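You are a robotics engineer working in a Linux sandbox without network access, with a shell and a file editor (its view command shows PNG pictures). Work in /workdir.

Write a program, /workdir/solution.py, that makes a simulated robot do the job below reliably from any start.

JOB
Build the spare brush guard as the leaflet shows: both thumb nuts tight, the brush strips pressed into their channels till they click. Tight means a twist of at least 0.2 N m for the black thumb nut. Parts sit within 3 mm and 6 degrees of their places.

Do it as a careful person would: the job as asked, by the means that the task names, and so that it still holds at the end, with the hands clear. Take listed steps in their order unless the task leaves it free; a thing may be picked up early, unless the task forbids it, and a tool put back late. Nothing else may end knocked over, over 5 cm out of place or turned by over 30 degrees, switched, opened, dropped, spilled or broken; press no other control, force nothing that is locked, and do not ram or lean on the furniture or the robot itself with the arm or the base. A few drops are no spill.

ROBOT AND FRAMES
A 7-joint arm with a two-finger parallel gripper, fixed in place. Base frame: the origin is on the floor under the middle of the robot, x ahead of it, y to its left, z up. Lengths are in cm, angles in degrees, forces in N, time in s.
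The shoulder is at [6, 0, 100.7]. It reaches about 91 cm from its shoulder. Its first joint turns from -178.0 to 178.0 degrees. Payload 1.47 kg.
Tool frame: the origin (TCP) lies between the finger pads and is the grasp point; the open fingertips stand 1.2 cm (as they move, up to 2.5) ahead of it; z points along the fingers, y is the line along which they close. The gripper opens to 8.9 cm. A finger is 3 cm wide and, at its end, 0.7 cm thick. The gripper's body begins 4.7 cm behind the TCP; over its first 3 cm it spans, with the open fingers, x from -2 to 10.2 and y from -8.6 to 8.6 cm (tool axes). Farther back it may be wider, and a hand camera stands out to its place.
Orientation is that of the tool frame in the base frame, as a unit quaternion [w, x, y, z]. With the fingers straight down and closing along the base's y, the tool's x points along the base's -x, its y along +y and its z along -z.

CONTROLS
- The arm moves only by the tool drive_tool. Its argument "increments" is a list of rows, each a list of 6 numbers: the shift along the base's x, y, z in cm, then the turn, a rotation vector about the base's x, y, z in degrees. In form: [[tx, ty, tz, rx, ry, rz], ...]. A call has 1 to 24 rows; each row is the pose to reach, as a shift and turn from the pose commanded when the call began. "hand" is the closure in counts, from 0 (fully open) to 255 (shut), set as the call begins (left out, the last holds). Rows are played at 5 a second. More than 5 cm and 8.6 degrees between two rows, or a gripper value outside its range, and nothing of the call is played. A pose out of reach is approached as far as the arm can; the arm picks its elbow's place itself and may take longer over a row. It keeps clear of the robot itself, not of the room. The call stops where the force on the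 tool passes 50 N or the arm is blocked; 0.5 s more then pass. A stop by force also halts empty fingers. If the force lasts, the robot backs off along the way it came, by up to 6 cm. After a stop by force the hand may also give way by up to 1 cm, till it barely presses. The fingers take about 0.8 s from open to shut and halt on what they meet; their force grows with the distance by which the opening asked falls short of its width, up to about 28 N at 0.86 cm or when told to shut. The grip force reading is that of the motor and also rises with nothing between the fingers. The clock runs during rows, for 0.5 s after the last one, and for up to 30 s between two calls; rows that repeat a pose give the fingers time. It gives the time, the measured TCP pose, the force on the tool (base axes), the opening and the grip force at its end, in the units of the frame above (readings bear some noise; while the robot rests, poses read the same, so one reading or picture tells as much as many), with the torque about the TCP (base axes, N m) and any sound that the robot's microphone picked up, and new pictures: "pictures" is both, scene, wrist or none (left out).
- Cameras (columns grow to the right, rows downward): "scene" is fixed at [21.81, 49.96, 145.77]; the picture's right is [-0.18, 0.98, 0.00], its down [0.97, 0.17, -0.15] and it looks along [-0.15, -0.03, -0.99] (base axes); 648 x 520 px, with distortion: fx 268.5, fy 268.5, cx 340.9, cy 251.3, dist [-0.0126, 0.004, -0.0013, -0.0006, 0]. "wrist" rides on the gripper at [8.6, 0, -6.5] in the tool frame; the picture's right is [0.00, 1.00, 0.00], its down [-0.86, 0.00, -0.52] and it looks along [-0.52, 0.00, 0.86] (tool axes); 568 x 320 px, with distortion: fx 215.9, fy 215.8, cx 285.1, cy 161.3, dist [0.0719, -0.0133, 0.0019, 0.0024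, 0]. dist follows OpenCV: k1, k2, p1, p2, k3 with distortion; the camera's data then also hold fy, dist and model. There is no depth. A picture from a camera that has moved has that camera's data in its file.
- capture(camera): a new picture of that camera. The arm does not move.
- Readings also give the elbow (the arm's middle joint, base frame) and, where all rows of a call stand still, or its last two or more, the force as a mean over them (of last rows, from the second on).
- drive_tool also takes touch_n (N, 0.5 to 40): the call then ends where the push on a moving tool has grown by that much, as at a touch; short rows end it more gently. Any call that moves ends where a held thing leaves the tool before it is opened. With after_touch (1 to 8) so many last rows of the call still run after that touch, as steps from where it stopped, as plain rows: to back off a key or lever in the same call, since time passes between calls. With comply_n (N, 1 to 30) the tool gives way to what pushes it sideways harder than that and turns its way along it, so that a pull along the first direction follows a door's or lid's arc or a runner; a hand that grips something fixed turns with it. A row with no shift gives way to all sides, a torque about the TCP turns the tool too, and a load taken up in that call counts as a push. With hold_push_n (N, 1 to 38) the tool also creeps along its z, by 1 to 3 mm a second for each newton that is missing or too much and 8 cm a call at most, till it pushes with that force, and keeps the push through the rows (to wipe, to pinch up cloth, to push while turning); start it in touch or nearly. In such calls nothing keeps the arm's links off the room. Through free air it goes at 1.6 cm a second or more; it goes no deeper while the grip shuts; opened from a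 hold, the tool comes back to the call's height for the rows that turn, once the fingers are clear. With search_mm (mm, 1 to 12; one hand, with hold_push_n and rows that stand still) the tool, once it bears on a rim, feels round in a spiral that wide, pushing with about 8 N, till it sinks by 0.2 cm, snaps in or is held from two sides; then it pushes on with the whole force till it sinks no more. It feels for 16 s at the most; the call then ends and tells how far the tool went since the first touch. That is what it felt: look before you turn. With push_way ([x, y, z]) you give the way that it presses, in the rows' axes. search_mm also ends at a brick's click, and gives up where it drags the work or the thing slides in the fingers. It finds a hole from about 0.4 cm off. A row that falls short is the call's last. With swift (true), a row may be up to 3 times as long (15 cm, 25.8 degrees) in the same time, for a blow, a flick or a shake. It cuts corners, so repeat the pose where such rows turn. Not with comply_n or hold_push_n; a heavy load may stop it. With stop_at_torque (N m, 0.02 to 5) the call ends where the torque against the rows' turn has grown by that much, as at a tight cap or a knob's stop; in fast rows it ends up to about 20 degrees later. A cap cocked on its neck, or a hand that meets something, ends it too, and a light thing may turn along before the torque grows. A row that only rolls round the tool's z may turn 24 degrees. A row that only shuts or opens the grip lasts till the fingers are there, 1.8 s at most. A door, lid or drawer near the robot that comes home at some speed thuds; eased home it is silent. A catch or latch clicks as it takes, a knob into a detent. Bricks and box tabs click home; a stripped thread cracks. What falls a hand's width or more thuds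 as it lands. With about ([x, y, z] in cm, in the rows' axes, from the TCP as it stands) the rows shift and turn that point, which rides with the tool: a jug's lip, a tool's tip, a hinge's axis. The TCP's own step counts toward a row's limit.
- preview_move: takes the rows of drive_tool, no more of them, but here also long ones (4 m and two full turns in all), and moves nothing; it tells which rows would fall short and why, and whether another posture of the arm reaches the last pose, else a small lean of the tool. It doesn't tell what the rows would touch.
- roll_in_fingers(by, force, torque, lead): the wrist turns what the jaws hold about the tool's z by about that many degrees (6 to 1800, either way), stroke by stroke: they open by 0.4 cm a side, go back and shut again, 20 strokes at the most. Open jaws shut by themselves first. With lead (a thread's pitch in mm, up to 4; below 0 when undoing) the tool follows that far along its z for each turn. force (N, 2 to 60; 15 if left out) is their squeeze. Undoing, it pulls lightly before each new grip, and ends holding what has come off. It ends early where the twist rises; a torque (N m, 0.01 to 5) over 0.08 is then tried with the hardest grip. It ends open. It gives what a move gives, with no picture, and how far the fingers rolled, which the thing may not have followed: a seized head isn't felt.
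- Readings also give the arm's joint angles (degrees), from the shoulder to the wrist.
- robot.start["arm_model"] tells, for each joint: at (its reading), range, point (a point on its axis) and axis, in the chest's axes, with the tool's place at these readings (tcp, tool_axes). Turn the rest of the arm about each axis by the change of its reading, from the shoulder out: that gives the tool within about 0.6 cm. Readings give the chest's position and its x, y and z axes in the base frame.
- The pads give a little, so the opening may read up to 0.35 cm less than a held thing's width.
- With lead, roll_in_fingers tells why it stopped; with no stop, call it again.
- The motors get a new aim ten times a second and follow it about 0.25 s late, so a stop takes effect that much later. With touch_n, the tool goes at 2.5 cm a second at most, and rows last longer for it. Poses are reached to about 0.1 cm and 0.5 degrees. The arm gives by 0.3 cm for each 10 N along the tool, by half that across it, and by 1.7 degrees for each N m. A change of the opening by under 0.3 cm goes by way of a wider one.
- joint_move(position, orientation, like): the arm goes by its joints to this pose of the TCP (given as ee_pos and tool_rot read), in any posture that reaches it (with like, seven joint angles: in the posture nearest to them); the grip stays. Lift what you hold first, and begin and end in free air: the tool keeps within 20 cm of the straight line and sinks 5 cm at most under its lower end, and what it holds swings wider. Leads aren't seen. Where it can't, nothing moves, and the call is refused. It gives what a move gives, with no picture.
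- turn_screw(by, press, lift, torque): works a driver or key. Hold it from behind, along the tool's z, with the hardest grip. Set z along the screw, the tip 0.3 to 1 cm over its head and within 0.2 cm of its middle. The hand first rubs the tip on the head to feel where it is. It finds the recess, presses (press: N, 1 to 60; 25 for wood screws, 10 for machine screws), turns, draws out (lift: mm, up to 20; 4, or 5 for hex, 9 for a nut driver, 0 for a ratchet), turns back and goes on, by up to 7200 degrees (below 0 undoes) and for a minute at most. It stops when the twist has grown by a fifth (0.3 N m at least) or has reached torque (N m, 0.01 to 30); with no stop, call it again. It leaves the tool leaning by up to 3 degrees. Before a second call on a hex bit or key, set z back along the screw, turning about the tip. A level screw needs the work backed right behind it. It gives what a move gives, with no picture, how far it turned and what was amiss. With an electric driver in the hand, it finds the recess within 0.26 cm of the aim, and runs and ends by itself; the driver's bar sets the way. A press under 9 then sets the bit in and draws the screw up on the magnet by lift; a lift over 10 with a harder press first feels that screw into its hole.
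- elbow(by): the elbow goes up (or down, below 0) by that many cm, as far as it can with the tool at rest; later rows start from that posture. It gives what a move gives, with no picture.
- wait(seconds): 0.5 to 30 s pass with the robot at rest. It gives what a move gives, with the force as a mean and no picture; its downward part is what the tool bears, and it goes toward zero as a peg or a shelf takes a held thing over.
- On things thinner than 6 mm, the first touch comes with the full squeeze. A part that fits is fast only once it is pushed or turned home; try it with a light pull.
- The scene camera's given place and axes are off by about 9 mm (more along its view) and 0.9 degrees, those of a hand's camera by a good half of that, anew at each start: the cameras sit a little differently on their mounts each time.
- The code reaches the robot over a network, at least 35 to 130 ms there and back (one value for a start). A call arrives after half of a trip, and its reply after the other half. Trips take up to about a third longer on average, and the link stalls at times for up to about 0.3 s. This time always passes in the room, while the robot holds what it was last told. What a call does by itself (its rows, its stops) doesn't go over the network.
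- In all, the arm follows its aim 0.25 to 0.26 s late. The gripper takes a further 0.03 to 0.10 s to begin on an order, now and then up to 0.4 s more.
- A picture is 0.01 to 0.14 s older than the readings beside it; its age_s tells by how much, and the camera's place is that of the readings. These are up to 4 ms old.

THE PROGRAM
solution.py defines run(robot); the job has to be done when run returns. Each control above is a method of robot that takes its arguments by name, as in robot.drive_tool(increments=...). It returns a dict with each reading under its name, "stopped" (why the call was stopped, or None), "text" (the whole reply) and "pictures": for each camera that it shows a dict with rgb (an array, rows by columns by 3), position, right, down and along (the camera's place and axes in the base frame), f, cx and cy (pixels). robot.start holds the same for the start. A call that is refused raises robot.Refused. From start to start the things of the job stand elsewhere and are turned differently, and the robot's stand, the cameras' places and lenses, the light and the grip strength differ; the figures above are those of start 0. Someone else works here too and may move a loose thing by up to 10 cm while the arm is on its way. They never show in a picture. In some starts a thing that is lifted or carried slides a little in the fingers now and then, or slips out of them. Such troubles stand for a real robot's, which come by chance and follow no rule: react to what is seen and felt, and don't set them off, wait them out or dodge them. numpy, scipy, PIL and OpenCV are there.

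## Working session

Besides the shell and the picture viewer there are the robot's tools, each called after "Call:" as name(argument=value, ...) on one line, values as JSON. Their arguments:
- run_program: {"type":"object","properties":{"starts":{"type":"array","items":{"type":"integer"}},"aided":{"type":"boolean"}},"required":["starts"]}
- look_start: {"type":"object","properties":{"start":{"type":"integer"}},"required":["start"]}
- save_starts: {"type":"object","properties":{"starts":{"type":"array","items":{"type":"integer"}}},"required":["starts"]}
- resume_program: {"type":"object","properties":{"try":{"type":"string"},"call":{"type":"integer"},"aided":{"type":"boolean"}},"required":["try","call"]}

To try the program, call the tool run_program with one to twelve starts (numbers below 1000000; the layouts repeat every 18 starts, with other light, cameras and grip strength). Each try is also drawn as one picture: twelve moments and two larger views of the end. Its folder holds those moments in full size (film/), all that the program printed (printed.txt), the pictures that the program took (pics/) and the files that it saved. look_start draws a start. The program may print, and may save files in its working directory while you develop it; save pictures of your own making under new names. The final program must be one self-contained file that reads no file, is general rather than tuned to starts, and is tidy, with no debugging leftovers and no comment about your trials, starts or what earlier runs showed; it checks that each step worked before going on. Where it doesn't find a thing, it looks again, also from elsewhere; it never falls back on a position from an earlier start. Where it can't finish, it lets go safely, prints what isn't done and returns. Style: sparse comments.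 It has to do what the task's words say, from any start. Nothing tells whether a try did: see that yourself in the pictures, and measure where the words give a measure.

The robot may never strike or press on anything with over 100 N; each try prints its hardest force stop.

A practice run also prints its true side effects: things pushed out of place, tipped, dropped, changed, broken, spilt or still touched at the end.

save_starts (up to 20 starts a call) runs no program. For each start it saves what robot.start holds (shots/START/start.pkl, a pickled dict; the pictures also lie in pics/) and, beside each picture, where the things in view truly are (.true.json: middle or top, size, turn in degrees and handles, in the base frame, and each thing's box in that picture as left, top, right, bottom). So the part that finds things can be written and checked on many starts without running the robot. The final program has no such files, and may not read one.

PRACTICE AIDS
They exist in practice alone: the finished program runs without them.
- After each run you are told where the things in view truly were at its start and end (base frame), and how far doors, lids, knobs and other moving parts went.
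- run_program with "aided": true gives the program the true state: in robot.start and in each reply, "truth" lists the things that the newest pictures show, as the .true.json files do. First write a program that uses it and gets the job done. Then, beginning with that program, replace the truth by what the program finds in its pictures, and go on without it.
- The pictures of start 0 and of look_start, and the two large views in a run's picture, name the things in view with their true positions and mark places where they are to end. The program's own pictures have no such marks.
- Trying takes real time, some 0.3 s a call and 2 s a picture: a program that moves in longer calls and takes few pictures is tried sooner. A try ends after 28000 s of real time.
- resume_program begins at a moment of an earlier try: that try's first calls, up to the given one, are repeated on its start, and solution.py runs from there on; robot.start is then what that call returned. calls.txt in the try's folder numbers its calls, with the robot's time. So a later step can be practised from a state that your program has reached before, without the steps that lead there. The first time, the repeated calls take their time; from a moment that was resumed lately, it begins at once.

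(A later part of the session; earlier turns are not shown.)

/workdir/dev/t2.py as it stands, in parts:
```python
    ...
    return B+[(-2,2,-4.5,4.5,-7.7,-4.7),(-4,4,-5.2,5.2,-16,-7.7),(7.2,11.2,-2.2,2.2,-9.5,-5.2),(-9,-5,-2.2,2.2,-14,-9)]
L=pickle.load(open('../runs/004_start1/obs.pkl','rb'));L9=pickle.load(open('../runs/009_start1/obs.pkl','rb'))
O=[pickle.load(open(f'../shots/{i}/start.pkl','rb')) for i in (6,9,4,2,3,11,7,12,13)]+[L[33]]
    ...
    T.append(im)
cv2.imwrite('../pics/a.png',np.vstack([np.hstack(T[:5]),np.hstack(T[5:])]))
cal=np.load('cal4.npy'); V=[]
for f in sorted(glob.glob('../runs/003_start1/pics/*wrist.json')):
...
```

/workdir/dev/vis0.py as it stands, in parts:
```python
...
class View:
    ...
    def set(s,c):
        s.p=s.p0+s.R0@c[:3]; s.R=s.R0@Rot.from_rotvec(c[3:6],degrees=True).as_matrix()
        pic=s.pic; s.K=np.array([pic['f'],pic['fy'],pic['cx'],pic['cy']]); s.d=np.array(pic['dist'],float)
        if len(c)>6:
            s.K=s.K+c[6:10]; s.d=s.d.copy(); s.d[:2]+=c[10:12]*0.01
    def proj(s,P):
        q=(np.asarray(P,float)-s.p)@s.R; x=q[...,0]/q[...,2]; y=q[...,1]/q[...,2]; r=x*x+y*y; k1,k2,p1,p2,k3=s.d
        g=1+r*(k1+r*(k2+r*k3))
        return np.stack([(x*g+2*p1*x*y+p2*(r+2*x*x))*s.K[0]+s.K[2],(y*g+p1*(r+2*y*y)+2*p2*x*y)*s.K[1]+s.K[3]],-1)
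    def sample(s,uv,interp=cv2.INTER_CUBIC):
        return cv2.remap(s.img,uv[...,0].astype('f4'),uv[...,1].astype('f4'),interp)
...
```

```bash
mkdir -p /workdir/src /workdir/data; cd /workdir/src
cat > a_geometry.py <<'E'
"""Builds the spare brush guard. Lengths are in cm, angles in degrees, poses are 4x4 matrices."""
import itertools

import cv2
import numpy as np
from numpy.linalg import inv, norm
from scipy.spatial.transform import Rotation

UP = np.array([0.0, 0.0, 1.0])
SHOULDER = np.array([6.0, 0.0, 100.7])
TABLE = 74.0


class Trouble(Exception):
    """A step did not work out; it may be tried again."""


# ---------------------------------------------------------------- geometry

def pose(shift=(0, 0, 0), turn=(0, 0, 0)):
    shift, turn = np.broadcast_arrays(np.asarray(shift, float), np.asarray(turn, float))
    T = np.zeros(shift.shape[:-1] + (4, 4))
    R = Rotation.from_rotvec(np.radians(turn.reshape(-1, 3))).as_matrix()
    T[..., :3, :3] = R.reshape(shift.shape + (3,))
    T[..., :3, 3] = shift
    T[..., 3, 3] = 1
    return T


def spin(angle):
    return pose(turn=np.multiply.outer(angle, UP))


def raised(T, height):
    return pose(np.multiply.outer(height, UP)) @ T


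def at(T):
    return T[..., :3, 3]


def turn_of(T):
    return Rotation.from_matrix(T[..., :3, :3]).as_rotvec(degrees=True)


def nudged(T, shift=(0, 0, 0), turn=(0, 0, 0)):
    """T shifted, and turned about its own origin, along the base's axes."""
    return pose(at(T) + shift, turn) @ pose(-at(T)) @ T


def rotate(T, vectors):
    return vectors @ np.swapaxes(T[..., :3, :3], -1, -2)


def apply(T, points):
    return rotate(T, np.atleast_2d(points)) + at(T)[..., None, :]


def unit(v):
    return v / (norm(v, axis=-1, keepdims=True) + 1e-12)


def dot(a, b):
    return (a * b).sum(-1)


def wrap(angle):
    return (angle + 180) % 360 - 180


def heading(v):
    return np.degrees(np.arctan2(v[..., 1], v[..., 0]))


def grid(*axes):
    return np.stack(np.meshgrid(*axes, indexing="ij"), -1).reshape(-1, len(axes)).astype(float)


def span(half, step):
    n = int(round(half / step))
    return np.arange(-n, n + 1) * step


def box(x0, x1, y0, y1, z0, z1):
    """A solid: its middle, its half sizes and whether it is round."""
    return [(x0 + x1) / 2, (y0 + y1) / 2, (z0 + z1) / 2, abs(x1 - x0) / 2, abs(y1 - y0) / 2, (z1 - z0) / 2, 0]


def rod(radius, z0, z1, x=0.0, y=0.0):
    return [x, y, (z0 + z1) / 2, radius, radius, (z1 - z0) / 2, 1]


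def oblong(half_x, half_y, x=0.0, y=0.0):
    return np.array([(-1, -1), (1, -1), (1, 1), (-1, 1)]) * [half_x, half_y] + [x, y]


def circle(radius, x=0.0, y=0.0, sides=24):
    a = np.arange(sides) * 2 * np.pi / sides
    return radius * np.c_[np.cos(a), np.sin(a)] + [x, y]


def corners(solid):
    outline = circle(solid[3], sides=16) if solid[6] else oblong(*solid[3:5])
    return np.vstack([np.c_[outline, np.full(len(outline), z)] for z in (-solid[5], solid[5])]) + solid[:3]


def skin(solid, step):
    half = np.array(solid[3:6])
    points = grid(*(np.linspace(-h, h, int(np.ceil(2 * h / step)) + 1) for h in half))
    return points[(abs(points) > half - 1e-6).any(1)] + solid[:3]


def hidden(points, eye, solids, grow=0.0):
    """Which points the solids hide from the eye."""
    ray = (eye - points)[:, None] + 1e-9
    start = points[:, None] - solids[:, :3]
    half = solids[:, 3:6] + grow
    a, b = (-half - start) / ray, (half - start) / ray
    enter, leave = np.minimum(a, b).max(-1), np.maximum(a, b).min(-1)
    enter, leave = np.maximum(enter, 0), np.minimum(leave, 1)
    nearest = np.clip(-dot(start[..., :2], ray[..., :2]) / dot(ray[..., :2], ray[..., :2]), enter, leave)
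    within = norm(start[..., :2] + nearest[..., None] * ray[..., :2], axis=-1) < half[:, 0]
    return ((enter < leave) & (within | (solids[:, 6] == 0))).any(1)
E
cat > b_parts.py <<'E'
# ---------------------------------------------------------------- the things

def edge(a, b, face, other, step=0.5):
    """Rows of: point, direction, and the normals of both faces, each as long as its face is wide."""
    a, b = np.array(a, float), np.array(b, float)
    n = max(1, round(norm(b - a) / step))
    return [[*a + (b - a) * (i + 0.5) / n, *unit(b - a), *face, *other] for i in range(n)]


def marking(outline, z, step=0.5):
    return [row for a, b in zip(outline, np.roll(outline, -1, 0))
            for row in edge((*a, z), (*b, z), 9 * UP, 9 * UP, step)]


def prism(outline, z0, z1, step=0.5, top=2.0, foot=True):
    rows = []
    sides = np.cross(np.c_[np.roll(outline, -1, 0) - outline, np.zeros(len(outline))], UP)
    for a, b, side, before in zip(outline, np.roll(outline, -1, 0), sides, np.roll(sides, 1, 0)):
        wall = unit(side) * (z1 - z0)
        rows += edge((*a, z1), (*b, z1), top * UP, wall, step)
        if foot:
            rows += edge((*a, z0), (*b, z0), -top * UP, wall, step)
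            rows += edge((*a, z0), (*a, z1), 1e-3 * side, 1e-3 * before, step)
    return rows


def bore(radius, z0, z1, x=0.0, y=0.0):
    rim = circle(radius, x, y, 12)
    return marking(rim, z1) + [row[:6] + [0, 0, -9] * 2 for row in marking(rim, z0)]


def fingertip(gap):
    """How far the fingertips stand ahead of the TCP."""
    return np.sqrt(5.5 ** 2 - (gap / 2 - 0.9) ** 2) - 3.0


def grip(width, point, depth, pitch=0.0, aside=0.0, yaw=0.0):
    """The tool's pose on a part: the point lies depth behind the fingertips and aside of their middle."""
    return pose(point, yaw * UP) @ pose(turn=(0, 180 + pitch, 0)) @ pose((-aside, 0, depth - fingertip(width)))


class Kind:
    """One sort of thing. Its frame has the origin under its middle and z up, as it is built in."""

    def __init__(self, name, solids, edges, alike=(0,), tumbles=(), mark=None, width=0.0, grips=()):
        self.name, self.mark, self.width = name, mark, width
        self.solids, self.edges = np.array(solids, float), np.array(edges, float)
        self.hull = np.vstack([corners(s) for s in self.solids])
        self.middle = (self.hull.min(0) + self.hull.max(0)) / 2
        self.radius = norm(self.hull - self.middle, axis=1).max()
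        self.alike = spin(np.array(alike, float))
        self.round = len(alike) > 4
        self.rests = [np.eye(4)]
        for turn in tumbles:
            T = pose(turn=turn) @ pose(-self.middle)
            self.rests.append(raised(T, -apply(T, self.hull)[:, 2].min()))
        if grips:
            self.skin = np.vstack([corners(s) if s[6] else skin(s, 1.0) for s in self.solids])
            self.grip_costs = np.array([cost for cost, _ in grips], float)
            self.grips = np.array([T for _, T in grips])


class Thing:
    def __init__(self, kind, T):
        self.kind, self.pose = kind, T
        self.seat = None

    @property
    def middle(self):
        return apply(self.pose, self.kind.middle)[0]

    @property
    def heights(self):
        z = apply(self.pose, self.kind.hull)[:, 2]
        return z.min(), z.max()


STUDS = [(-6.8, 4.0), (6.8, 4.0)]
PINS = [(-6.8, -4.0), (6.8, -4.0)]
CHANNELS = [(0.0, 4.05, 2.95, 0.55), (0.0, -4.05, 2.95, 0.55), (-3.9, 0.0, 0.55, 4.6)]
POCKETS = [(-5.5, 2.5, 2.9), (5.5, 2.5, 2.9), (-4.0, 7.8, 4.5)]
ALL_ROUND = range(0, 360, 15)


def fence(sx, sy):
    return np.array([(1.6, 4.55), (2.95, 4.55), (2.95, 1.6), (3.2, 1.6), (3.2, 4.8), (1.6, 4.8)]) * [sx, sy]


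def round_grips(width, height, depth):
    upright = [(abs(pitch) / 8, grip(width, (0, 0, height), depth - abs(pitch) / 80, pitch))
               for pitch in (0, -10, 10, -20, 20)]
    slanted = [(6 - 4 * deep + abs(aside), grip(width, (0, 0, height), deep, pitch, aside))
               for pitch in (-150, -120, -60, -30, 30, 60, 120, 150)
               for aside in (-0.9, 0, 0.9) for deep in (0.0, 0.2, 0.4)]
    return upright + slanted


def strip_kind(name, half):
    return Kind(
        name, [box(-half, half, -0.5, 0.5, 0, 2), box(-half - 0.1, half + 0.1, -0.5, 0.5, 2, 6.7)],
        prism(oblong(half, 0.5), 0, 2, 0.35, 1.0) + prism(oblong(half, 0.4), 2.2, 6.4, 1.0, 1e-3),
        alike=(0, 180), tumbles=[(90, 0, 0)], width=1.0,
        grips=[(0, grip(1.0, (0, 0, 2), 0.9))])


def leaflet_edges():
    face = pose(turn=(75, 0, 0))
    lines = [((-21, 0.5), (21, 0.5)), ((-21, 0.5), (-21, 22)), ((21, 0.5), (21, 22))]
    drawing = oblong(5.1, 3.3, 13.5, 5.0)
    lines += zip(drawing, np.roll(drawing, -1, 0))
    return [row for a, b in lines
            for row in edge(*apply(face, [(*a, 0), (*b, 0)]), 9 * face[:3, 2], 9 * face[:3, 2], 1.0)]


LEAFLET = Kind(
    "leaflet", [box(-21, 21, 0.268 * z, 12, z, z + 1.5) for z in np.arange(0, 30, 1.5)], leaflet_edges(),
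    mark=("red", (13.5, 1.27, 4.73), 14))
BOARD = Kind(
    "board", [box(-11, 11, -10.5, 10.5, 0, 0.6)]
    + [box(x - h - 0.5, x + h + 0.5, y - 1, y + 1, 0.6, 1.2) for x, y, h in POCKETS],
    prism(oblong(11, 10.5), 0, 0.6, 1.0, 1e-3), mark=("wood", (0, 0, 0.6), 462))
PLATE = Kind(
    "foot plate", [box(-9, 9, -6, 6, 0.32, 1.13)] + [rod(0.3, 1.2, 5.2, *p) for p in STUDS]
    + [rod(0.3, 1.2, 2.6, *p) for p in PINS],
    prism(oblong(9, 6), 0.32, 1.13, 0.6, 1e-3) + marking(oblong(3, 0.3, 0, -5.5), 1.21)
    + [row for sx in (-1, 1) for sy in (-1, 1) for row in prism(fence(sx, sy)[::sx * sy], 1.2, 1.6, 0.9, 1e-3)],
    mark=("yellow", (0, -5.5, 1.2), 4.5))
PAN = Kind(
    "catch pan", [box(-2.8, 2.8, -4.4, 4.4, 0, 0.2)]
    + [box(-2.8, 2.8, s * 4.1, s * 4.4, 0, 1.6) for s in (-1, 1)]
    + [box(s * 2.5, s * 2.8, -4.4, 4.4, 0, 1.6) for s in (-1, 1)],
    prism(oblong(2.8, 4.4), 0.05, 1.55, 0.5, 1e-3), alike=(0, 180), mark=("red", (0, 0, 0.8), 52), width=5.6,
    grips=[(abs(pitch) / 5, grip(5.6, (0, 0, 1.6), 1.0 - abs(pitch) / 40, pitch, yaw=90)) for pitch in (0, -12, 12)])
CARRIER = Kind(
    "brush carrier", [box(s * 3.05, s * 8.2, -5.4, 5.4, 0, 0.6) for s in (-1, 1)]
    + [box(-3.05, 3.05, s * 3.2, s * 5.4, 0, 0.6) for s in (-1, 1)]
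    + [box(x - a - 0.3, x + a + 0.3, y - b - 0.3, y + b + 0.3, 0.6, 1.4) for x, y, a, b in CHANNELS],
    prism(oblong(8.2, 5.4), 0, 0.6, 0.6) + [row for p in STUDS for row in bore(0.35, 0, 0.6, *p)]
    + [row for z, face in ((0, -UP), (0.6, UP)) for row in edge((3.05, -3, z), (3.05, 3, z), face, (-0.6, 0, 0))]
    + [row for x, y, a, b in CHANNELS for row in prism(oblong(a + 0.3, b + 0.3, x, y), 0.6, 1.4, 0.8, 0.3, False)],
    mark=("blue", (0, 0, 0.4), 180), width=1.7,
    grips=[(cost, grip(1.7, (0, y, 1.4), 0.62, yaw=yaw)) for cost, y in ((0, 4.05), (1.5, -4.05)) for yaw in (0, 180)])
SLEEVE = Kind(
    "spacer sleeve", [rod(0.9, 0, 2)], prism(circle(0.9), 0, 2, 0.3) + bore(0.36, 0, 2),
    alike=ALL_ROUND, tumbles=[(90, 0, 0)], width=1.8, grips=round_grips(1.8, 1.0, 0.4))
NUT = Kind(
    "thumb nut", [rod(1.25, 0.7, 1.7), rod(0.7, 0, 0.7)],
    prism(circle(1.23, sides=32), 0.7, 1.7, 0.3) + prism(circle(0.7, sides=16), 0, 0.7, 0.3) + bore(0.3, 0, 1.7),
    alike=ALL_ROUND, tumbles=[(180, 0, 0), (90, 0, 0), (52, 0, 0)], width=2.47, grips=round_grips(2.47, 1.2, 0.3))
SHORT_STRIP = strip_kind("short brush strip", 2.9)
LONG_STRIP = strip_kind("long brush strip", 4.5)
E
cat > c_hand.py <<'E'
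# ---------------------------------------------------------------- the arm's shape and reach

DOWN = pose(turn=(180, 0, 0))
CAMERA = np.array([[0, -0.8563, -0.5165, 8.6], [1, 0, 0, 0], [0, -0.5165, 0.8563, -6.5], [0, 0, 0, 1]])


def finger_solids(gap, shut=None):
    """Both fingers with their knuckles, swept from the opening gap to the opening shut."""
    shut = gap if shut is None else shut
    tip, inner, outer = fingertip(shut), shut / 2, gap / 2
    steps = [(outer + 0.75, tip - 2, tip), (outer + 1.3, tip - 3.8, tip - 2),
             (outer + 2.6, tip - 5.2, tip - 3.8), (6.2 + 0.27 * gap, -10, tip - 5.2)]
    return [box(-1.5, 1.5, side * inner, side * y, z0, z1) for y, z0, z1 in steps for side in (-1, 1)]


BODY = np.vstack([skin(s, 1.4) for s in (
    box(-2.2, 2.2, -4.7, 4.7, -7.7, -4.5), box(-4.3, 4.3, -5.5, 5.5, -14, -7.4), box(-6, -4, -2, 2, -13.5, -9.2),
    box(7, 10.8, -2.5, 2.5, -10, -4.9), box(4, 9, -2, 2, -14, -9), box(-5, 5, -7, 7, -17, -14))])


def hand_points(gap, shut=None):
    return np.vstack([skin(s, 0.7 if i < 6 else 1.1) for i, s in enumerate(finger_solids(gap, shut))] + [BODY])


def to_coords(T):
    """Place, lean (a level rotation vector) and yaw, the yaw counted on from the arm's heading."""
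    z = T[..., :3, 2]
    lean = unit(np.cross(z, UP)) * np.degrees(np.arccos(np.clip(-z[..., 2:], -1, 1)))
    out = heading(at(T) - SHOULDER)
    yaw = out + wrap(heading((pose(turn=-lean) @ T)[..., :3, 0]) - out)
    return np.concatenate([at(T), lean[..., :2], yaw[..., None]], -1)


def from_coords(q):
    return pose(q[..., :3], q[..., 3:] * [1, 1, 0]) @ spin(q[..., 5]) @ DOWN


def posture(tools):
    """How awkward each pose is with the elbow up (inf: out of reach), and points under the wrist and forearm."""
    x, z = tools[:, :3, 0], tools[:, :3, 2]
    flange = at(tools) - 24.7 * z - SHOULDER
    side = np.zeros_like(z)
    for _ in range(5):
        wrist = flange - 7.6 * side
        far, out = norm(wrist, axis=1), unit(wrist * [1, 1, 0])
        slope = np.arcsin(wrist[:, 2] / far) - np.arccos(np.clip((far ** 2 + 346) / (70.2 * far), -1, 1)) - 0.2225
        forearm = out * np.cos(slope)[:, None] + UP * np.sin(slope)[:, None]
        usual = unit(np.cross(z, np.cross(UP, out)))
        across = forearm - dot(forearm, z)[:, None] * z
        bend = dot(across, usual)
        side = unit(across + np.maximum(0.25 - bend, 0)[:, None] * usual)
    twist = np.maximum(np.degrees(np.arccos(np.clip(dot(side, x), -1, 1))),
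                       abs(to_coords(tools)[:, 5] - heading(at(tools) - SHOULDER)))
    strain = (twist / 120) ** 4 + np.maximum(far - 61.5, 0) ** 2 / 4 + 6 * np.maximum(0.25 - bend, 0)
    fine = (far < 64.4) & (far > 20) & (norm(wrist[:, :2], axis=1) > 14) & (twist < 158)
    axis = np.stack([flange + 5 * z, flange - 4 * z] + [wrist - k * forearm for k in (0, 7, 14)], 1) + SHOULDER
    under = 6.5 * unit(grid((-1, 0, 1), (-1, 0, 1), (-1, -0.01)))
    return np.where(fine, strain, np.inf), (axis[:, :, None] + under).reshape(len(tools), -1, 3)


class Relief:
    """The height of whatever stands on the table, every outline widened by a margin."""
    ORIGIN, SCALE, CELLS = np.array([-30.0, -30.0]), 8, 1100

    def __init__(self, things, margin):
        self.map = np.full((self.CELLS, self.CELLS), TABLE, np.float32)
        solids = [apply(t.pose, corners(s)) for t in things for s in t.kind.solids]
        for points in sorted(solids, key=lambda p: p[:, 2].max()):
            outline = cv2.convexHull(np.int32(np.round((points[:, :2] - self.ORIGIN) * self.SCALE * 16)))
            top = float(points[:, 2].max())
            cv2.fillConvexPoly(self.map, outline, top, shift=4)
            cv2.polylines(self.map, [outline], True, top, max(1, round(2 * margin * self.SCALE)), shift=4)

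    def height(self, points):
        cell = ((points[..., :2] - self.ORIGIN) * self.SCALE + 0.5).astype(np.int32).clip(0, self.CELLS - 1)
        return self.map[cell[..., 1], cell[..., 0]]

    def overlap(self, points):
        """By how much each set of points must rise to be clear."""
        return (self.height(points) - points[..., 2]).max(-1)
E
cat > e_arm.py <<'E'
# ---------------------------------------------------------------- moving

class Arm:
    """The robot's controls, in terms of poses."""

    def __init__(self, robot):
        self.robot = robot
        self.read(robot.start)
        self.aim = self.tool

    def read(self, reply):
        w, x, y, z = reply["tool_rot"]
        self.reply = reply
        self.tool = pose(reply["ee_pos"], Rotation.from_quat([x, y, z, w]).as_rotvec(degrees=True))
        self.gap = reply["finger_gap"]
        self.joints = reply["joint angles"]

    def drive(self, poses, gap=None, picture=False, **options):
        """Plays the poses as rows and tells why they were stopped, or None."""
        poses = np.reshape(poses, (-1, 4, 4))
        if gap is not None:
            options["hand"] = int(np.clip(round(255 * (1 - gap / 8.89)), 0, 255))
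        for first in range(0, len(poses), 24):
            part = poses[first:first + 24]
            rows = np.c_[at(part) - at(self.aim), turn_of(part @ inv(self.aim))]
            if picture and first + 24 >= len(poses):
                options["pictures"] = "wrist"
            self.read(self.robot.drive_tool(increments=np.round(rows, 4).tolist(), **options))
            stopped = self.reply["stopped"] or ("out of reach" if "out of reach" in self.reply["text"] else None)
            yielded = "hold_push_n" in options or "comply_n" in options
            self.aim = self.tool if stopped or yielded else part[-1]
            if stopped:
                return stopped
        return None

    def line(self, goal, step, start=None, turn=8.0):
        """Evenly spaced poses up to the goal."""
        start = self.aim if start is None else start
        shift, rotation = at(goal) - at(start), turn_of(goal @ inv(start))
        n = max(1, int(np.ceil(max(norm(shift) / step, norm(rotation) / turn) - 1e-6)))
        share = np.arange(1, n + 1)[:, None] / n
        return nudged(start, share * shift, share * rotation)

    def follow(self, path, step, **options):
        """Follows a path given in coordinates, gently at both ends."""
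        moves = np.diff(path, axis=0)
        effort = np.maximum(norm(moves[:, :3], axis=1) / step, (norm(moves[:, 3:5], axis=1) + abs(moves[:, 5])) / 8.4)
        clock = np.r_[0, np.cumsum(effort + 1e-9)]
        pace = np.r_[0.5, np.ones(max(0, int(np.ceil(clock[-1] - 1.3)))), 0.55, 0.2, 0.05]
        times = np.cumsum(pace) / pace.sum() * clock[-1]
        return self.drive(from_coords(np.stack([np.interp(times, clock, c) for c in path.T], 1)), **options)

    def straighten(self):
        """Brings the elbow back over the line from shoulder to wrist."""
        out = float(heading(at(self.aim) - SHOULDER))
        like = [out, self.joints[1], 0, self.joints[3], 0, self.joints[5], out - float(to_coords(self.aim)[5])]
        x, y, z, w = Rotation.from_matrix(self.aim[:3, :3]).as_quat().tolist()
        try:
            self.read(self.robot.joint_move(position=at(self.aim).tolist(), orientation=[w, x, y, z], like=like))
        except self.robot.Refused:
            return
        if self.reply["stopped"]:
            self.aim = self.tool
E
cd /workdir; cat > dev/truth.py <<'E'
import json,numpy as np
def truths(i):
    T={}
    for c in ('scene','wrist'):
        for t in json.load(open(f'/workdir/shots/{i}/pics/000_{c}.true.json'))['things']: T[(t['name'],tuple(t['centre']))]=t
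    return list(T.values())
if __name__=='__main__':
    for i in range(18):
        print(i,' | '.join(f"{t['name'].split()[-1][:3] if 'long' not in t['name'] else 'LONG'} r{np.hypot(t['centre'][0]-6,t['centre'][1]):.0f}" for t in sorted(truths(i),key=lambda t:t['name'])))
E
python dev/truth.py
```

```text
0 nut r33 | nut r46 | car r62 | pan r50 | pla r49 | LONG r56 | str r50 | str r53 | sle r65 | sle r50 | sle r63 | sle r47
1 nut r41 | nut r62 | boa r53 | car r64 | pan r49 | pla r47 | lea r74 | LONG r60 | str r54 | str r58 | sle r62 | sle r64 | sle r62 | sle r51
2 nut r49 | nut r47 | boa r52 | car r69 | pan r64 | con r52 | pla r59 | LONG r59 | kno r61 | ear r58 | str r53 | str r57 | sle r53 | sle r54 | sle r64 | sle r65
3 nut r37 | nut r39 | boa r50 | car r64 | pan r50 | pla r51 | lea r69 | LONG r57 | str r52 | str r54 | sle r43 | sle r42 | sle r40 | sle r63
4 nut r60 | nut r38 | boa r48 | car r59 | pan r52 | pla r51 | LONG r54 | str r48 | str r52 | sle r39 | sle r35 | sle r45 | sle r49
5 nut r43 | nut r49 | car r71 | pan r49 | pla r64 | LONG r64 | str r59 | str r62 | sle r75 | sle r66 | sle r56 | sle r60
6 nut r29 | nut r69 | boa r44 | car r54 | pan r37 | con r60 | pla r45 | LONG r49 | kno r65 | str r44 | str r49 | sle r47 | sle r45 | sle r60 | sle r33
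7 nut r70 | nut r41 | car r62 | pan r49 | pla r50 | lea r69 | LONG r54 | str r49 | str r53 | sle r40 | sle r46 | sle r36 | sle r59
8 nut r62 | nut r72 | boa r57 | car r60 | pan r44 | pla r52 | lea r74 | LONG r62 | str r57 | str r62 | sle r52 | sle r42 | sle r53 | sle r47
9 nut r59 | nut r46 | boa r58 | car r70 | pan r52 | con r63 | pla r63 | LONG r64 | kno r71 | str r59 | str r62 | sle r45 | sle r52 | sle r74 | sle r55
10 nut r37 | nut r39 | car r67 | pan r54 | pla r56 | LONG r58 | str r53 | str r54 | sle r41 | sle r50 | sle r50 | sle r39
11 nut r65 | nut r74 | boa r64 | car r71 | pan r63 | pla r56 | lea r84 | LONG r70 | str r65 | str r68 | sle r70 | sle r55 | sle r63 | sle r49
12 nut r68 | nut r50 | boa r56 | car r74 | pan r63 | pla r62 | LONG r63 | str r58 | str r60 | sle r66 | sle r59 | sle r46 | sle r44
13 nut r57 | nut r35 | boa r46 | car r56 | pan r46 | con r55 | pla r42 | LONG r52 | kno r61 | str r46 | str r51 | sle r37 | sle r35 | sle r37 | sle r31
14 nut r44 | nut r45 | boa r51 | car r64 | pan r52 | pla r59 | lea r75 | LONG r57 | str r52 | str r55 | sle r46 | sle r43 | sle r52 | sle r66
15 nut r77 | nut r43 | car r66 | pan r49 | pla r63 | lea r79 | LONG r64 | str r58 | str r62 | sle r44 | sle r70 | sle r49 | sle r70
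16 nut r37 | nut r50 | car r58 | pan r52 | pla r46 | lea r69 | LONG r53 | str r47 | str r51 | sle r38 | sle r57 | sle r43 | sle r66
17 nut r52 | nut r59 | boa r52 | car r68 | pan r60 | pla r58 | lea r75 | LONG r59 | str r53 | str r55 | sle r65 | sle r42 | sle r48 | sle r47
```

```bash
cd /workdir/src
cat > d_vision.py <<'E'
# ---------------------------------------------------------------- seeing

class View:
    """A picture of the wrist camera. mount, shared by all views, corrects the camera's given place."""

    def __init__(self, picture, gap, mount):
        self.rgb = np.float32(picture["rgb"])
        u, _, v = np.linalg.svd(np.c_[picture["right"], picture["down"], picture["along"]])
        self.given = pose(picture["position"])
        self.given[:3, :3] = u @ v
        self.tool = self.given @ inv(CAMERA)
        self.mount, self.gap = mount, gap
E
cat > f_bench.py <<'E'
# ---------------------------------------------------------------- the bench: what lies where, and ways through it

class Bench:
    def __init__(self, robot):
        self.arm = Arm(robot)
        self.mount = np.eye(4)
        self.things, self.views = [], []
        self.held, self.in_hand = None, None
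        self.area = None

    def all(self, kind):
        return [t for t in self.things if t.kind is kind]

    def relief(self, margin, without=None):
        return Relief([t for t in self.things if t is not without and t is not self.held], margin)

    def outside(self, points):
        """How far each point lies outside the part of the table on which things were found."""
        return np.array([-cv2.pointPolygonTest(self.area, (float(p[0]), float(p[1])), True) for p in points])

    def snapshot(self):
        self.views.append(View(self.arm.reply["pictures"]["wrist"], self.arm.gap, self.mount))
        return self.views[-1]

    def route(self, goal, points, margin):
        a, b = to_coords(self.arm.aim), to_coords(goal)
        twist = a[5] - heading(a[:3] - SHOULDER)
        if abs(twist) > 120 and twist * self.arm.joints[6] > 0:
            a[5] -= 360 * np.sign(twist)
        relief = self.relief(margin)
        options = []
        for bulge in np.vstack([(0, 0), circle(6, sides=8), circle(13, sides=8)]):
            length = norm(b[:2] - a[:2]) + 2 * norm(bulge)
            t = np.linspace(0, 1, 3 + int(max(length / 1.2, norm(b[3:] - a[3:]) / 5)))[:, None]
            path = a + t * (b - a)
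            path[:, :2] += 4 * t * (1 - t) * bulge
            tools = from_coords(path)
            lift = margin + np.maximum(relief.overlap(apply(tools, points)), relief.overlap(posture(tools)[1]))
            need = np.minimum(np.maximum.accumulate(path[:, 2] + lift), np.maximum.accumulate((path[:, 2] + lift)[::-1])[::-1])
            apart = np.maximum(abs(np.subtract.outer(range(len(t)), range(len(t)))) - 2, 0)
            path[:, 2] = np.maximum(path[:, 2], (need - apart).max(1))
            path = np.vstack([a, path, b])
            steps = norm(np.diff(path[:, :3], axis=0) * [1, 1, 1.5], axis=1)
            cost = steps.sum() + np.minimum(posture(from_coords(path))[0], 300).mean() * 3
            if self.held:
                lowest = apply(from_coords(path[1:]) @ self.in_hand, self.held.kind.middle)[:, 0]
                cost += steps @ (np.maximum(lowest[:, 2] - TABLE - 3, 0) / 3 + 2 * np.maximum(self.outside(lowest), 0))
            options.append((cost, path))
            if cost < 1.1 * norm((b - a)[:3] * [1, 1, 1.5]) + 12:
                break
        return min(options, key=lambda option: option[0])[1]

    def travel(self, goal, gap=None, picture=True):
        arm = self.arm
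        points = hand_points(max(arm.gap, gap or 0), min(arm.gap, gap or 9))
        if self.held:
            points = np.vstack([points, apply(self.in_hand, self.held.kind.skin)])
        elif gap:
            lift = self.relief(0.8).overlap(apply(arm.aim, points)) + 0.5
            if lift > 0 and abs(gap - arm.gap) > 0.2:
                arm.drive(arm.line(raised(arm.aim, lift), 2.0))
        path = self.route(goal, points, 1.3 if self.held else 2.2)
        stopped = arm.follow(path, 2.0 if self.held else 4.0, gap=gap, picture=picture)
        if stopped:
            raise Trouble(f"the arm was stopped on its way: {stopped}")
        return self.snapshot() if picture else None

    def look(self, target, distance, twist=None, tilt=10.0):
        """Looks at the target from above; twist is where the camera should stand, 0 being the far side."""
        target = np.asarray(target, float)
        out = heading(target - SHOULDER)
        if twist is None:
            twist = to_coords(self.arm.aim)[5] - out
        twists, tilts, further = grid(np.arange(-150, 151, 10), tilt + span(30, 10), (0, 4, 9)).T
        tools = spin(out + twists) @ DOWN @ pose(turn=np.outer(20 - tilts, (0, 1, 0)))
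        sight = np.array([-np.sin(np.radians(20)), 0, np.cos(np.radians(20))])
        ahead = at(CAMERA) + np.outer(distance + further, sight)
        tools = pose(target - rotate(tools, ahead[:, None])[:, 0]) @ tools
        strain, limbs = posture(tools)
        cost = strain / 2 + abs(twists - twist) / 25 + abs(tilts - tilt) / 10 + further / 3
        gap = None if self.held else 8.9
        points = hand_points(gap or self.arm.gap)
        if self.held:
            points = np.vstack([points, apply(self.in_hand, self.held.kind.skin)])
        relief = self.relief(2.2)
        for i in np.argsort(cost)[:np.isfinite(cost).sum()]:
            if relief.overlap(np.vstack([apply(tools[i], points), limbs[i]])) < -2.2:
                return self.travel(tools[i], gap)
        raise Trouble("there is no room to look")

    def holds(self, kind, T, reliefs, grips):
        """For each grip on a part that lies at T: its cost, the tool's pose and the lift that the fingers need."""
        variants = kind.alike
        if kind is SLEEVE:
            variants = np.vstack([variants, variants @ pose((0, 0, 2), (180, 0, 0))])
        tools = (T @ variants[:, None] @ kind.grips[grips]).reshape(-1, 4, 4)
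        cost, limbs = posture(tools)
        cost[tools[:, 2, 2] > -0.45] = np.inf
        lift = np.zeros(len(tools))
        points = hand_points(kind.width + 1.0, kind.width)
        for i in np.flatnonzero(np.isfinite(cost)):
            hand = np.vstack([apply(tools[i], points), limbs[i]])
            lift[i] = max(0.0, reliefs[0].overlap(hand) + 0.15)
            cost[i] += sum(weight * (relief.overlap(hand) > lift[i]) for relief, weight in zip(reliefs[1:], (6, 2, 0.7)))
        return [a.reshape(len(variants), -1, *a.shape[1:]) for a in (cost, tools, lift)]
E
cat > ../dev/collect.py <<'E'
KINDS={'guard leaflet':LEAFLET,'brush board':BOARD,'guard foot plate':PLATE,'catch pan':PAN,'brush carrier':CARRIER,'spacer sleeve':SLEEVE,'black thumb nut':NUT,'short brush strip':SHORT_STRIP,'long brush strip':LONG_STRIP}
def true_thing(t):
    k=KINDS[t['name']]; T=pose([*t['centre'][:2],t['foot_top_z'][0]])@spin(t['yaw']+(90 if k is LONG_STRIP else 0))
    if k is LEAFLET: T=T@pose((0,-6.08,0))
    return Thing(k,T)
def job(robot):
    b=Bench(robot); arm=b.arm
    b.snapshot()
    first=heading(at(arm.tool)-SHOULDER)
    for h in ((15,45,75) if first<45 else (75,45,15)):
        b.travel(pose(SHOULDER)@spin(h)@pose((43,0,0.5))@DOWN@pose(turn=(0,43,0)))
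    b.things=[true_thing(t) for t in robot.seen.values() if t['name'] in KINDS]
    plate=b.all(PLATE)[0]; board=b.all(BOARD)[0]
    for tw,tl in ((40,-20),(115,20),(-20,5),(-115,20)): b.look(at(plate.pose)+UP,20,tw,tl)
    for k in (CARRIER,PAN): b.look(b.all(k)[0].middle,25,-60,0)
    for p,tw,tl in (((-5,-7,0),-20,-10),((10,0,0),-70,10),((0,13,0),-40,0)): b.look(apply(board.pose,p)[0],24,tw,tl)
    b.things=[true_thing(t) for t in robot.seen.values() if t['name'] in KINDS]
    for t in sorted(b.things,key=lambda t:heading(t.middle-SHOULDER)):
        if not t.kind.width: continue
        R=[b.relief(m,t) for m in (0.15,0.45,0.9,1.6)]
        gs=np.flatnonzero(t.kind.grip_costs<4)
        c,T,l=b.holds(t.kind,t.pose,R,gs)
        c=np.where(l>0,np.inf,c)+t.kind.grip_costs[gs]+abs(to_coords(T)[...,5]-to_coords(arm.aim)[5])/200
        i=np.unravel_index(c.argmin(),c.shape)
        print(t.kind.name,'cost',round(c[i],1),'grip',i[1],'n',np.isfinite(c).sum())
        if not np.isfinite(c[i]): continue
        robot.note=('hover',t.kind.name,t.pose)
        try: b.travel(raised(T[i],8 if 'strip' in t.kind.name else 4.5),t.kind.width+2.5)
        except Trouble as e: print('TROUBLE',e)
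        if abs(arm.joints[2])>40: print('j',arm.joints)
    print('time',arm.reply['time'],'max j3',max(abs(o['joint angles'][2]) for _,_,o in robot.log))
E
cat > ../dev/recorder.py <<'E'
import pickle as _pk, time as _time
np.set_printoptions(precision=2, suppress=True, linewidth=170)
class Recorder:
    def __init__(s, robot):
        s.r = robot; s.start = robot.start; s.Refused = robot.Refused; s.log = []; s.seen = {}; s.note = None
        s.keep('start', {}, robot.start)
    def keep(s, name, kw, o):
        for t in o.get('truth') or []:
            old = [k for k in s.seen if k[0] == t['name'] and (norm(np.subtract(k[1], t['centre'])) < 1 or not any(w in k[0] for w in ('sleeve', 'nut', 'short')))]
            for k in old: del s.seen[k]
            s.seen[(t['name'], tuple(t['centre']))] = t
        o = dict(o); o['note'] = s.note; s.note = None
        o['pictures'] = {k: v for k, v in o['pictures'].items() if k == 'wrist'}
        s.log.append((name, kw, o))
    def __getattr__(s, name):
        def call(**kw):
            o = getattr(s.r, name)(**kw); s.keep(name, kw, o); return o
        return call
def run(robot):
    r = Recorder(robot); t0 = _time.time()
    try: job(r)
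    finally:
        _pk.dump(r.log, open('log.pkl', 'wb')); print('real', round(_time.time() - t0), 'cpu', round(_time.process_time()), 'calls', len(r.log))
E
cd /workdir; cat src/[a-f]_*.py dev/collect.py dev/recorder.py > solution.py
cat > dev/fake.py <<'E'
"""kinematic stand-in: checks row limits only"""
import pickle,sys,numpy as np,time
sys.path[:0]=['/workdir','/workdir/dev']
from scipy.spatial.transform import Rotation as Rot
from truth import truths
class Fake:
    class Refused(Exception): pass
    def __init__(s,i):
        s.start=pickle.load(open(f'/workdir/shots/{i}/start.pkl','rb')); s.start['truth']=truths(i); s.o=dict(s.start)
    def drive_tool(s,increments,hand=None,**k):
        r=np.array(increments); assert len(r)<=24
        a=np.vstack([np.zeros(6),r]); R=Rot.from_rotvec(a[:,3:],degrees=True)
        assert np.linalg.norm(np.diff(a[:,:3],axis=0),axis=1).max()<=5
        assert np.degrees((R[1:]*R[:-1].inv()).magnitude()).max()<=8.6
        o=s.o=dict(s.o); o['ee_pos']=(o['ee_pos']+r[-1,:3]).tolist(); q=o['tool_rot']
        o['tool_rot']=(R[-1]*Rot.from_quat([*q[1:],q[0]])).as_quat()[[3,0,1,2]].tolist(); o['time']+=len(r)/5+.6
        x=Rot.from_quat([*o['tool_rot'][1:],o['tool_rot'][0]]).as_matrix()[:,0]
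        o['joint angles']=[0]*6+[(np.degrees(np.arctan2(o['ee_pos'][1],o['ee_pos'][0]-6)-np.arctan2(x[1],x[0]))+180)%360-180]
        if hand is not None: o['finger_gap']=8.89*(1-hand/255)
        return o
if __name__=='__main__':
    import solution,os
    os.chdir('/tmp')
    for i in map(int,sys.argv[1:]): solution.run(Fake(i))
E
python dev/fake.py 1 11
```

```text
spacer sleeve cost 0.0 grip 0 n 95
spacer sleeve cost 0.0 grip 0 n 71
short brush strip cost 0.2 grip 0 n 2
spacer sleeve cost 3.3 grip 0 n 9
long brush strip cost inf grip 0 n 0
short brush strip cost inf grip 0 n 0
thumb nut cost 0.0 grip 0 n 97
thumb nut cost 2.3 grip 2 n 21
spacer sleeve cost 3.9 grip 1 n 11
brush carrier cost 1.9 grip 2 n 2
catch pan cost 0.3 grip 0 n 6
time 65.60000000000001 max j3 0.8
real 1 cpu 1 calls 23
thumb nut cost 0.0 grip 0 n 82
spacer sleeve cost 0.2 grip 0 n 54
short brush strip cost 0.4 grip 0 n 2
spacer sleeve cost 0.1 grip 0 n 102
long brush strip cost inf grip 0 n 0
short brush strip cost inf grip 0 n 0
spacer sleeve cost 1.6 grip 2 n 24
thumb nut cost inf grip 0 n 0
spacer sleeve cost 1.3 grip 0 n 56
brush carrier cost 0.7 grip 1 n 2
catch pan cost 0.1 grip 0 n 6
time 61.99999999999999 max j3 1.9
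real 1 cpu 2 calls 22
```

```bash
cd /workdir/dev; cat > t3.py <<'E'
from vis0 import *
L=pickle.load(open('../runs/004_start1/obs.pkl','rb'))+pickle.load(open('../runs/010_start1/obs.pkl','rb'))
cal=np.load('cal4.npy'); A=[]
print([(i,o['finger_gap']) for i,o in enumerate(L) if i>27])
for i in (9,31,36+8,36+14,36+23,36+20):
    o=L[i]; v=View(o['pictures']['wrist']); v.set(cal); q=o['tool_rot']; R=Rot.from_quat([*q[1:],q[0]]).as_matrix()
    s=60; y,z=np.meshgrid(np.arange(-1,9.5,1/s),np.arange(3,-8,-1/s))
    P=np.stack([np.full_like(y,1.5),y,z],-1)@R.T+o['ee_pos']
    im=(255*(np.clip(v.sample(v.proj(P)),0,255)/255)**.5).astype('uint8')[...,::-1].copy()
    for Y in range(0,10):
        cv2.putText(im,str(Y),((Y+1)*s-5,12),0,.45,(0,0,255))
        for Z in range(-7,3): cv2.drawMarker(im,((Y+1)*s,(3-Z)*s),(0,255,0),0,6); cv2.putText(im,str(Z),(0,(3-Z)*s+4),0,.45,(0,0,255))
    cv2.putText(im,str(o['finger_gap']),(500,40),0,.7,(0,255,255)); A.append(im)
cv2.imwrite('../pics/a.png',np.vstack([np.hstack(A[:3]),np.hstack(A[3:])]))
E
python t3.py
```

```text
Traceback (most recent call last):
  File "/workdir/dev/t3.py", line 4, in <module>
    print([(i,o['finger_gap']) for i,o in enumerate(L) if i>27])
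              ~^^^^^^^^^^^^^^
KeyError: 'finger_gap'
```

View /workdir/pics/a.png

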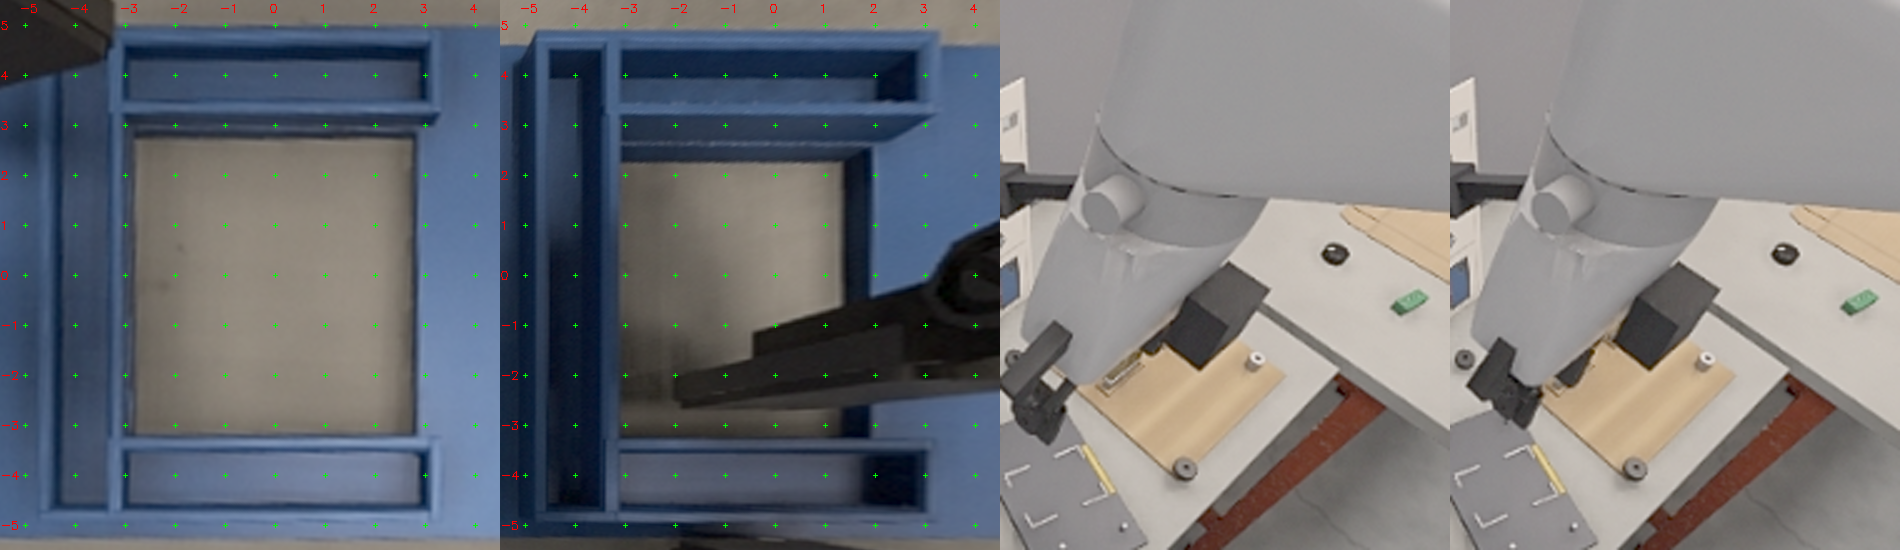

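```bash
cd /workdir/dev; sed -i "s/^print.*//; s/^L=.*/L=pickle.load(open('..\/runs\/009_start1\/obs.pkl','rb'))+pickle.load(open('..\/runs\/010_start1\/obs.pkl','rb')); print(len(L))/; s/(9,31,36+8,36+14,36+23,36+20)/(0,3,33+7,33+14,33+16,33+19)/" t3.py; python t3.py
```

```text
60
```

View /workdir/pics/a.png

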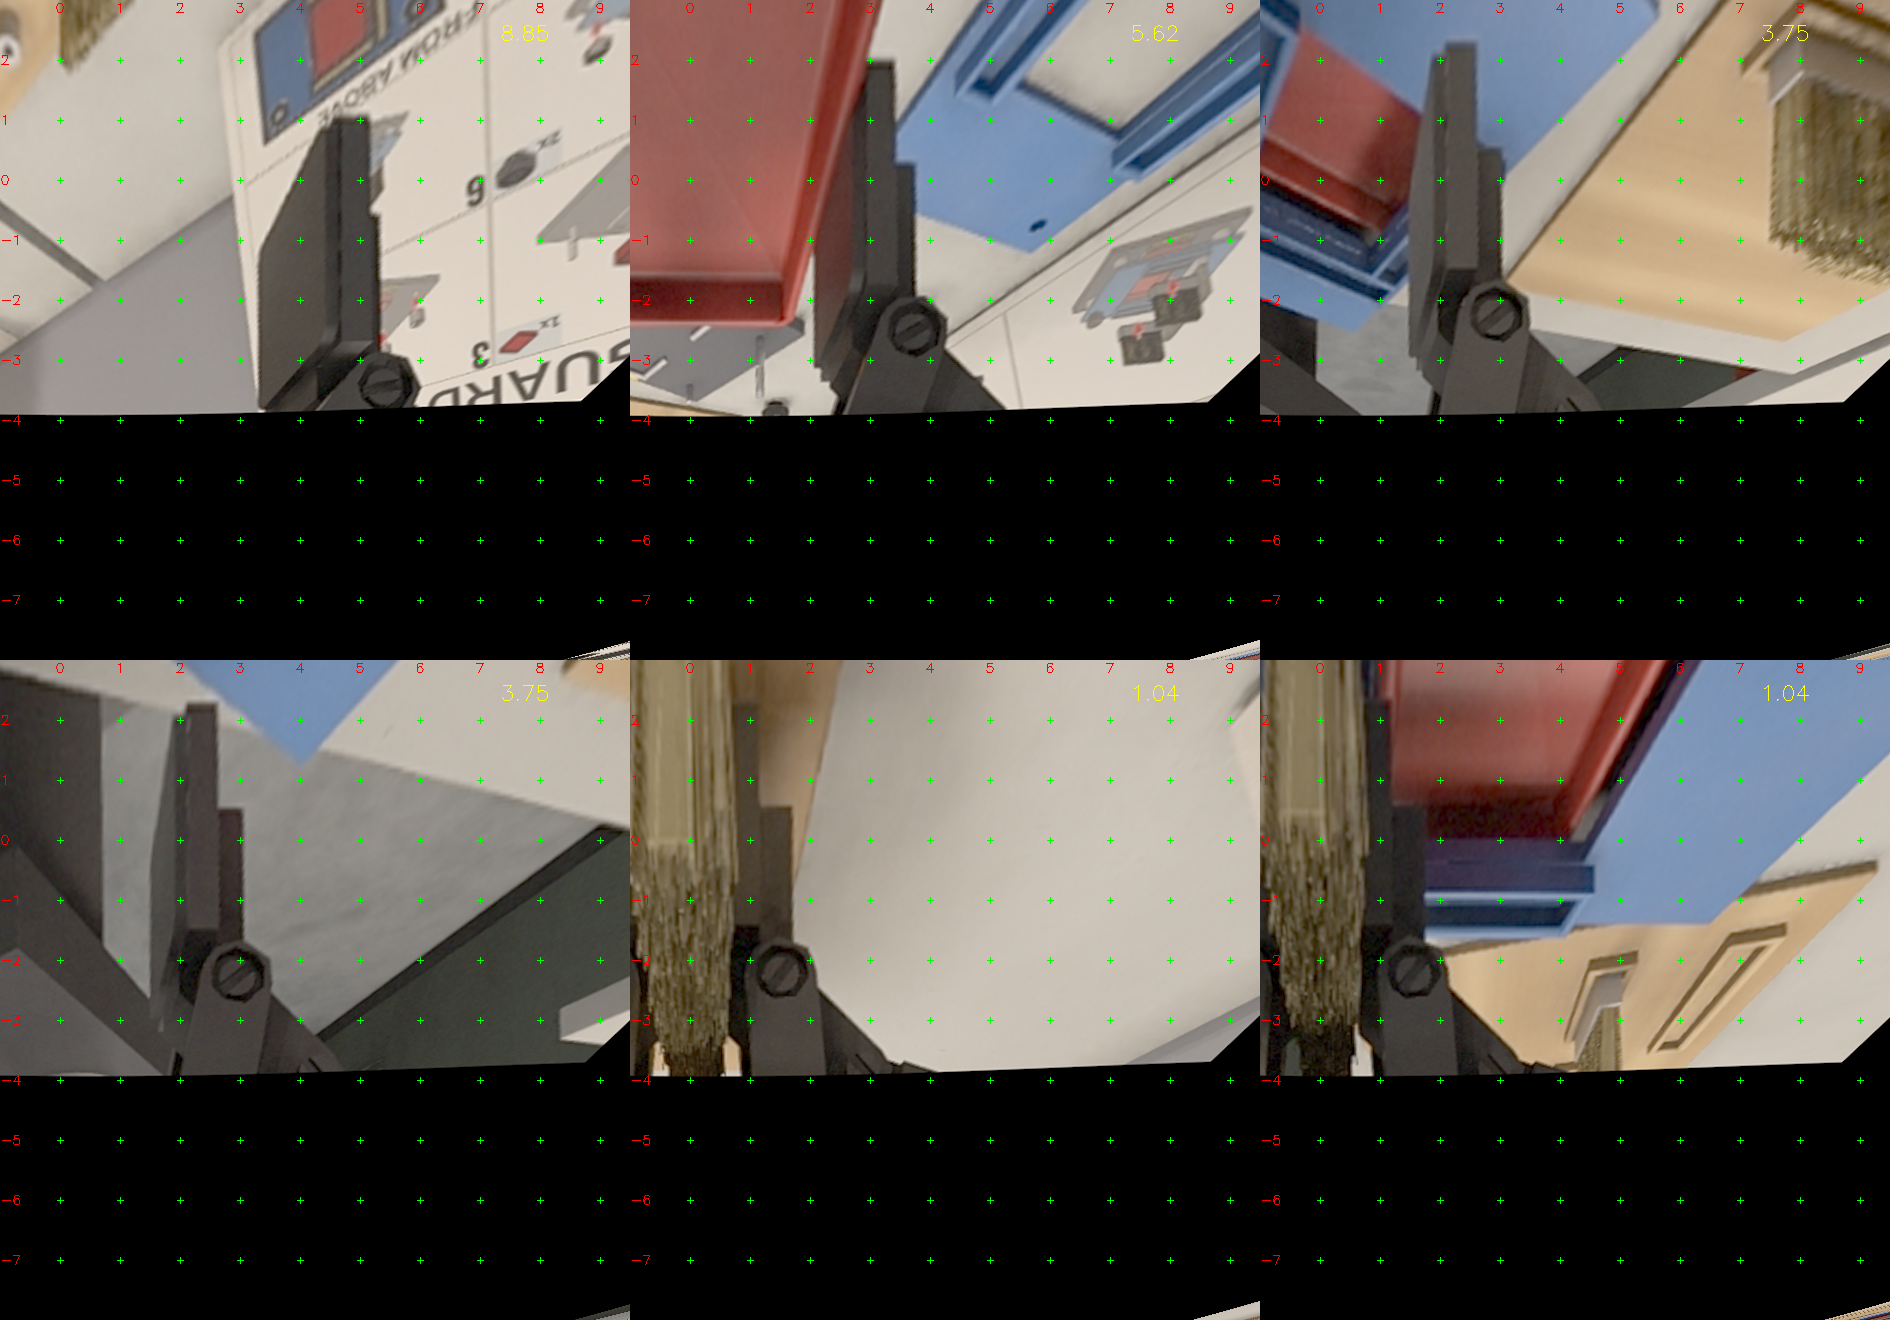

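```bash
cd /workdir; python - <<'E'
s=open('src/c_hand.py').read()
old=s[s.index("    steps = [(outer + 0.75"):s.index("BODY =")]
new='''    widths = [outer + w for w in (0.75, 1.25, 1.8, 2.5, 3.2)] + [6.2 + 0.27 * gap]
    levels = [tip - d for d in (0, 1.7, 4.0, 4.6, 5.3, 5.85)] + [-9]
    return [box(-1.5, 1.5, side * inner, side * y, z0, z1)
            for y, z1, z0 in zip(widths, levels, levels[1:]) for side in (-1, 1)]


'''
s=s.replace(old,new)
s=s.replace("skin(s, 0.7 if i < 6 else 1.1)","skin(s, 0.75 if i < 4 else 1.1)")
open('src/c_hand.py','w').write(s)
E
cat src/[a-f]_*.py dev/collect.py dev/recorder.py > solution.py; python dev/fake.py 1 11 | grep -E "inf|time"
```

```text
time 73.8 max j3 0.8
thumb nut cost inf grip 0 n 0
time 66.19999999999999 max j3 1.9
```

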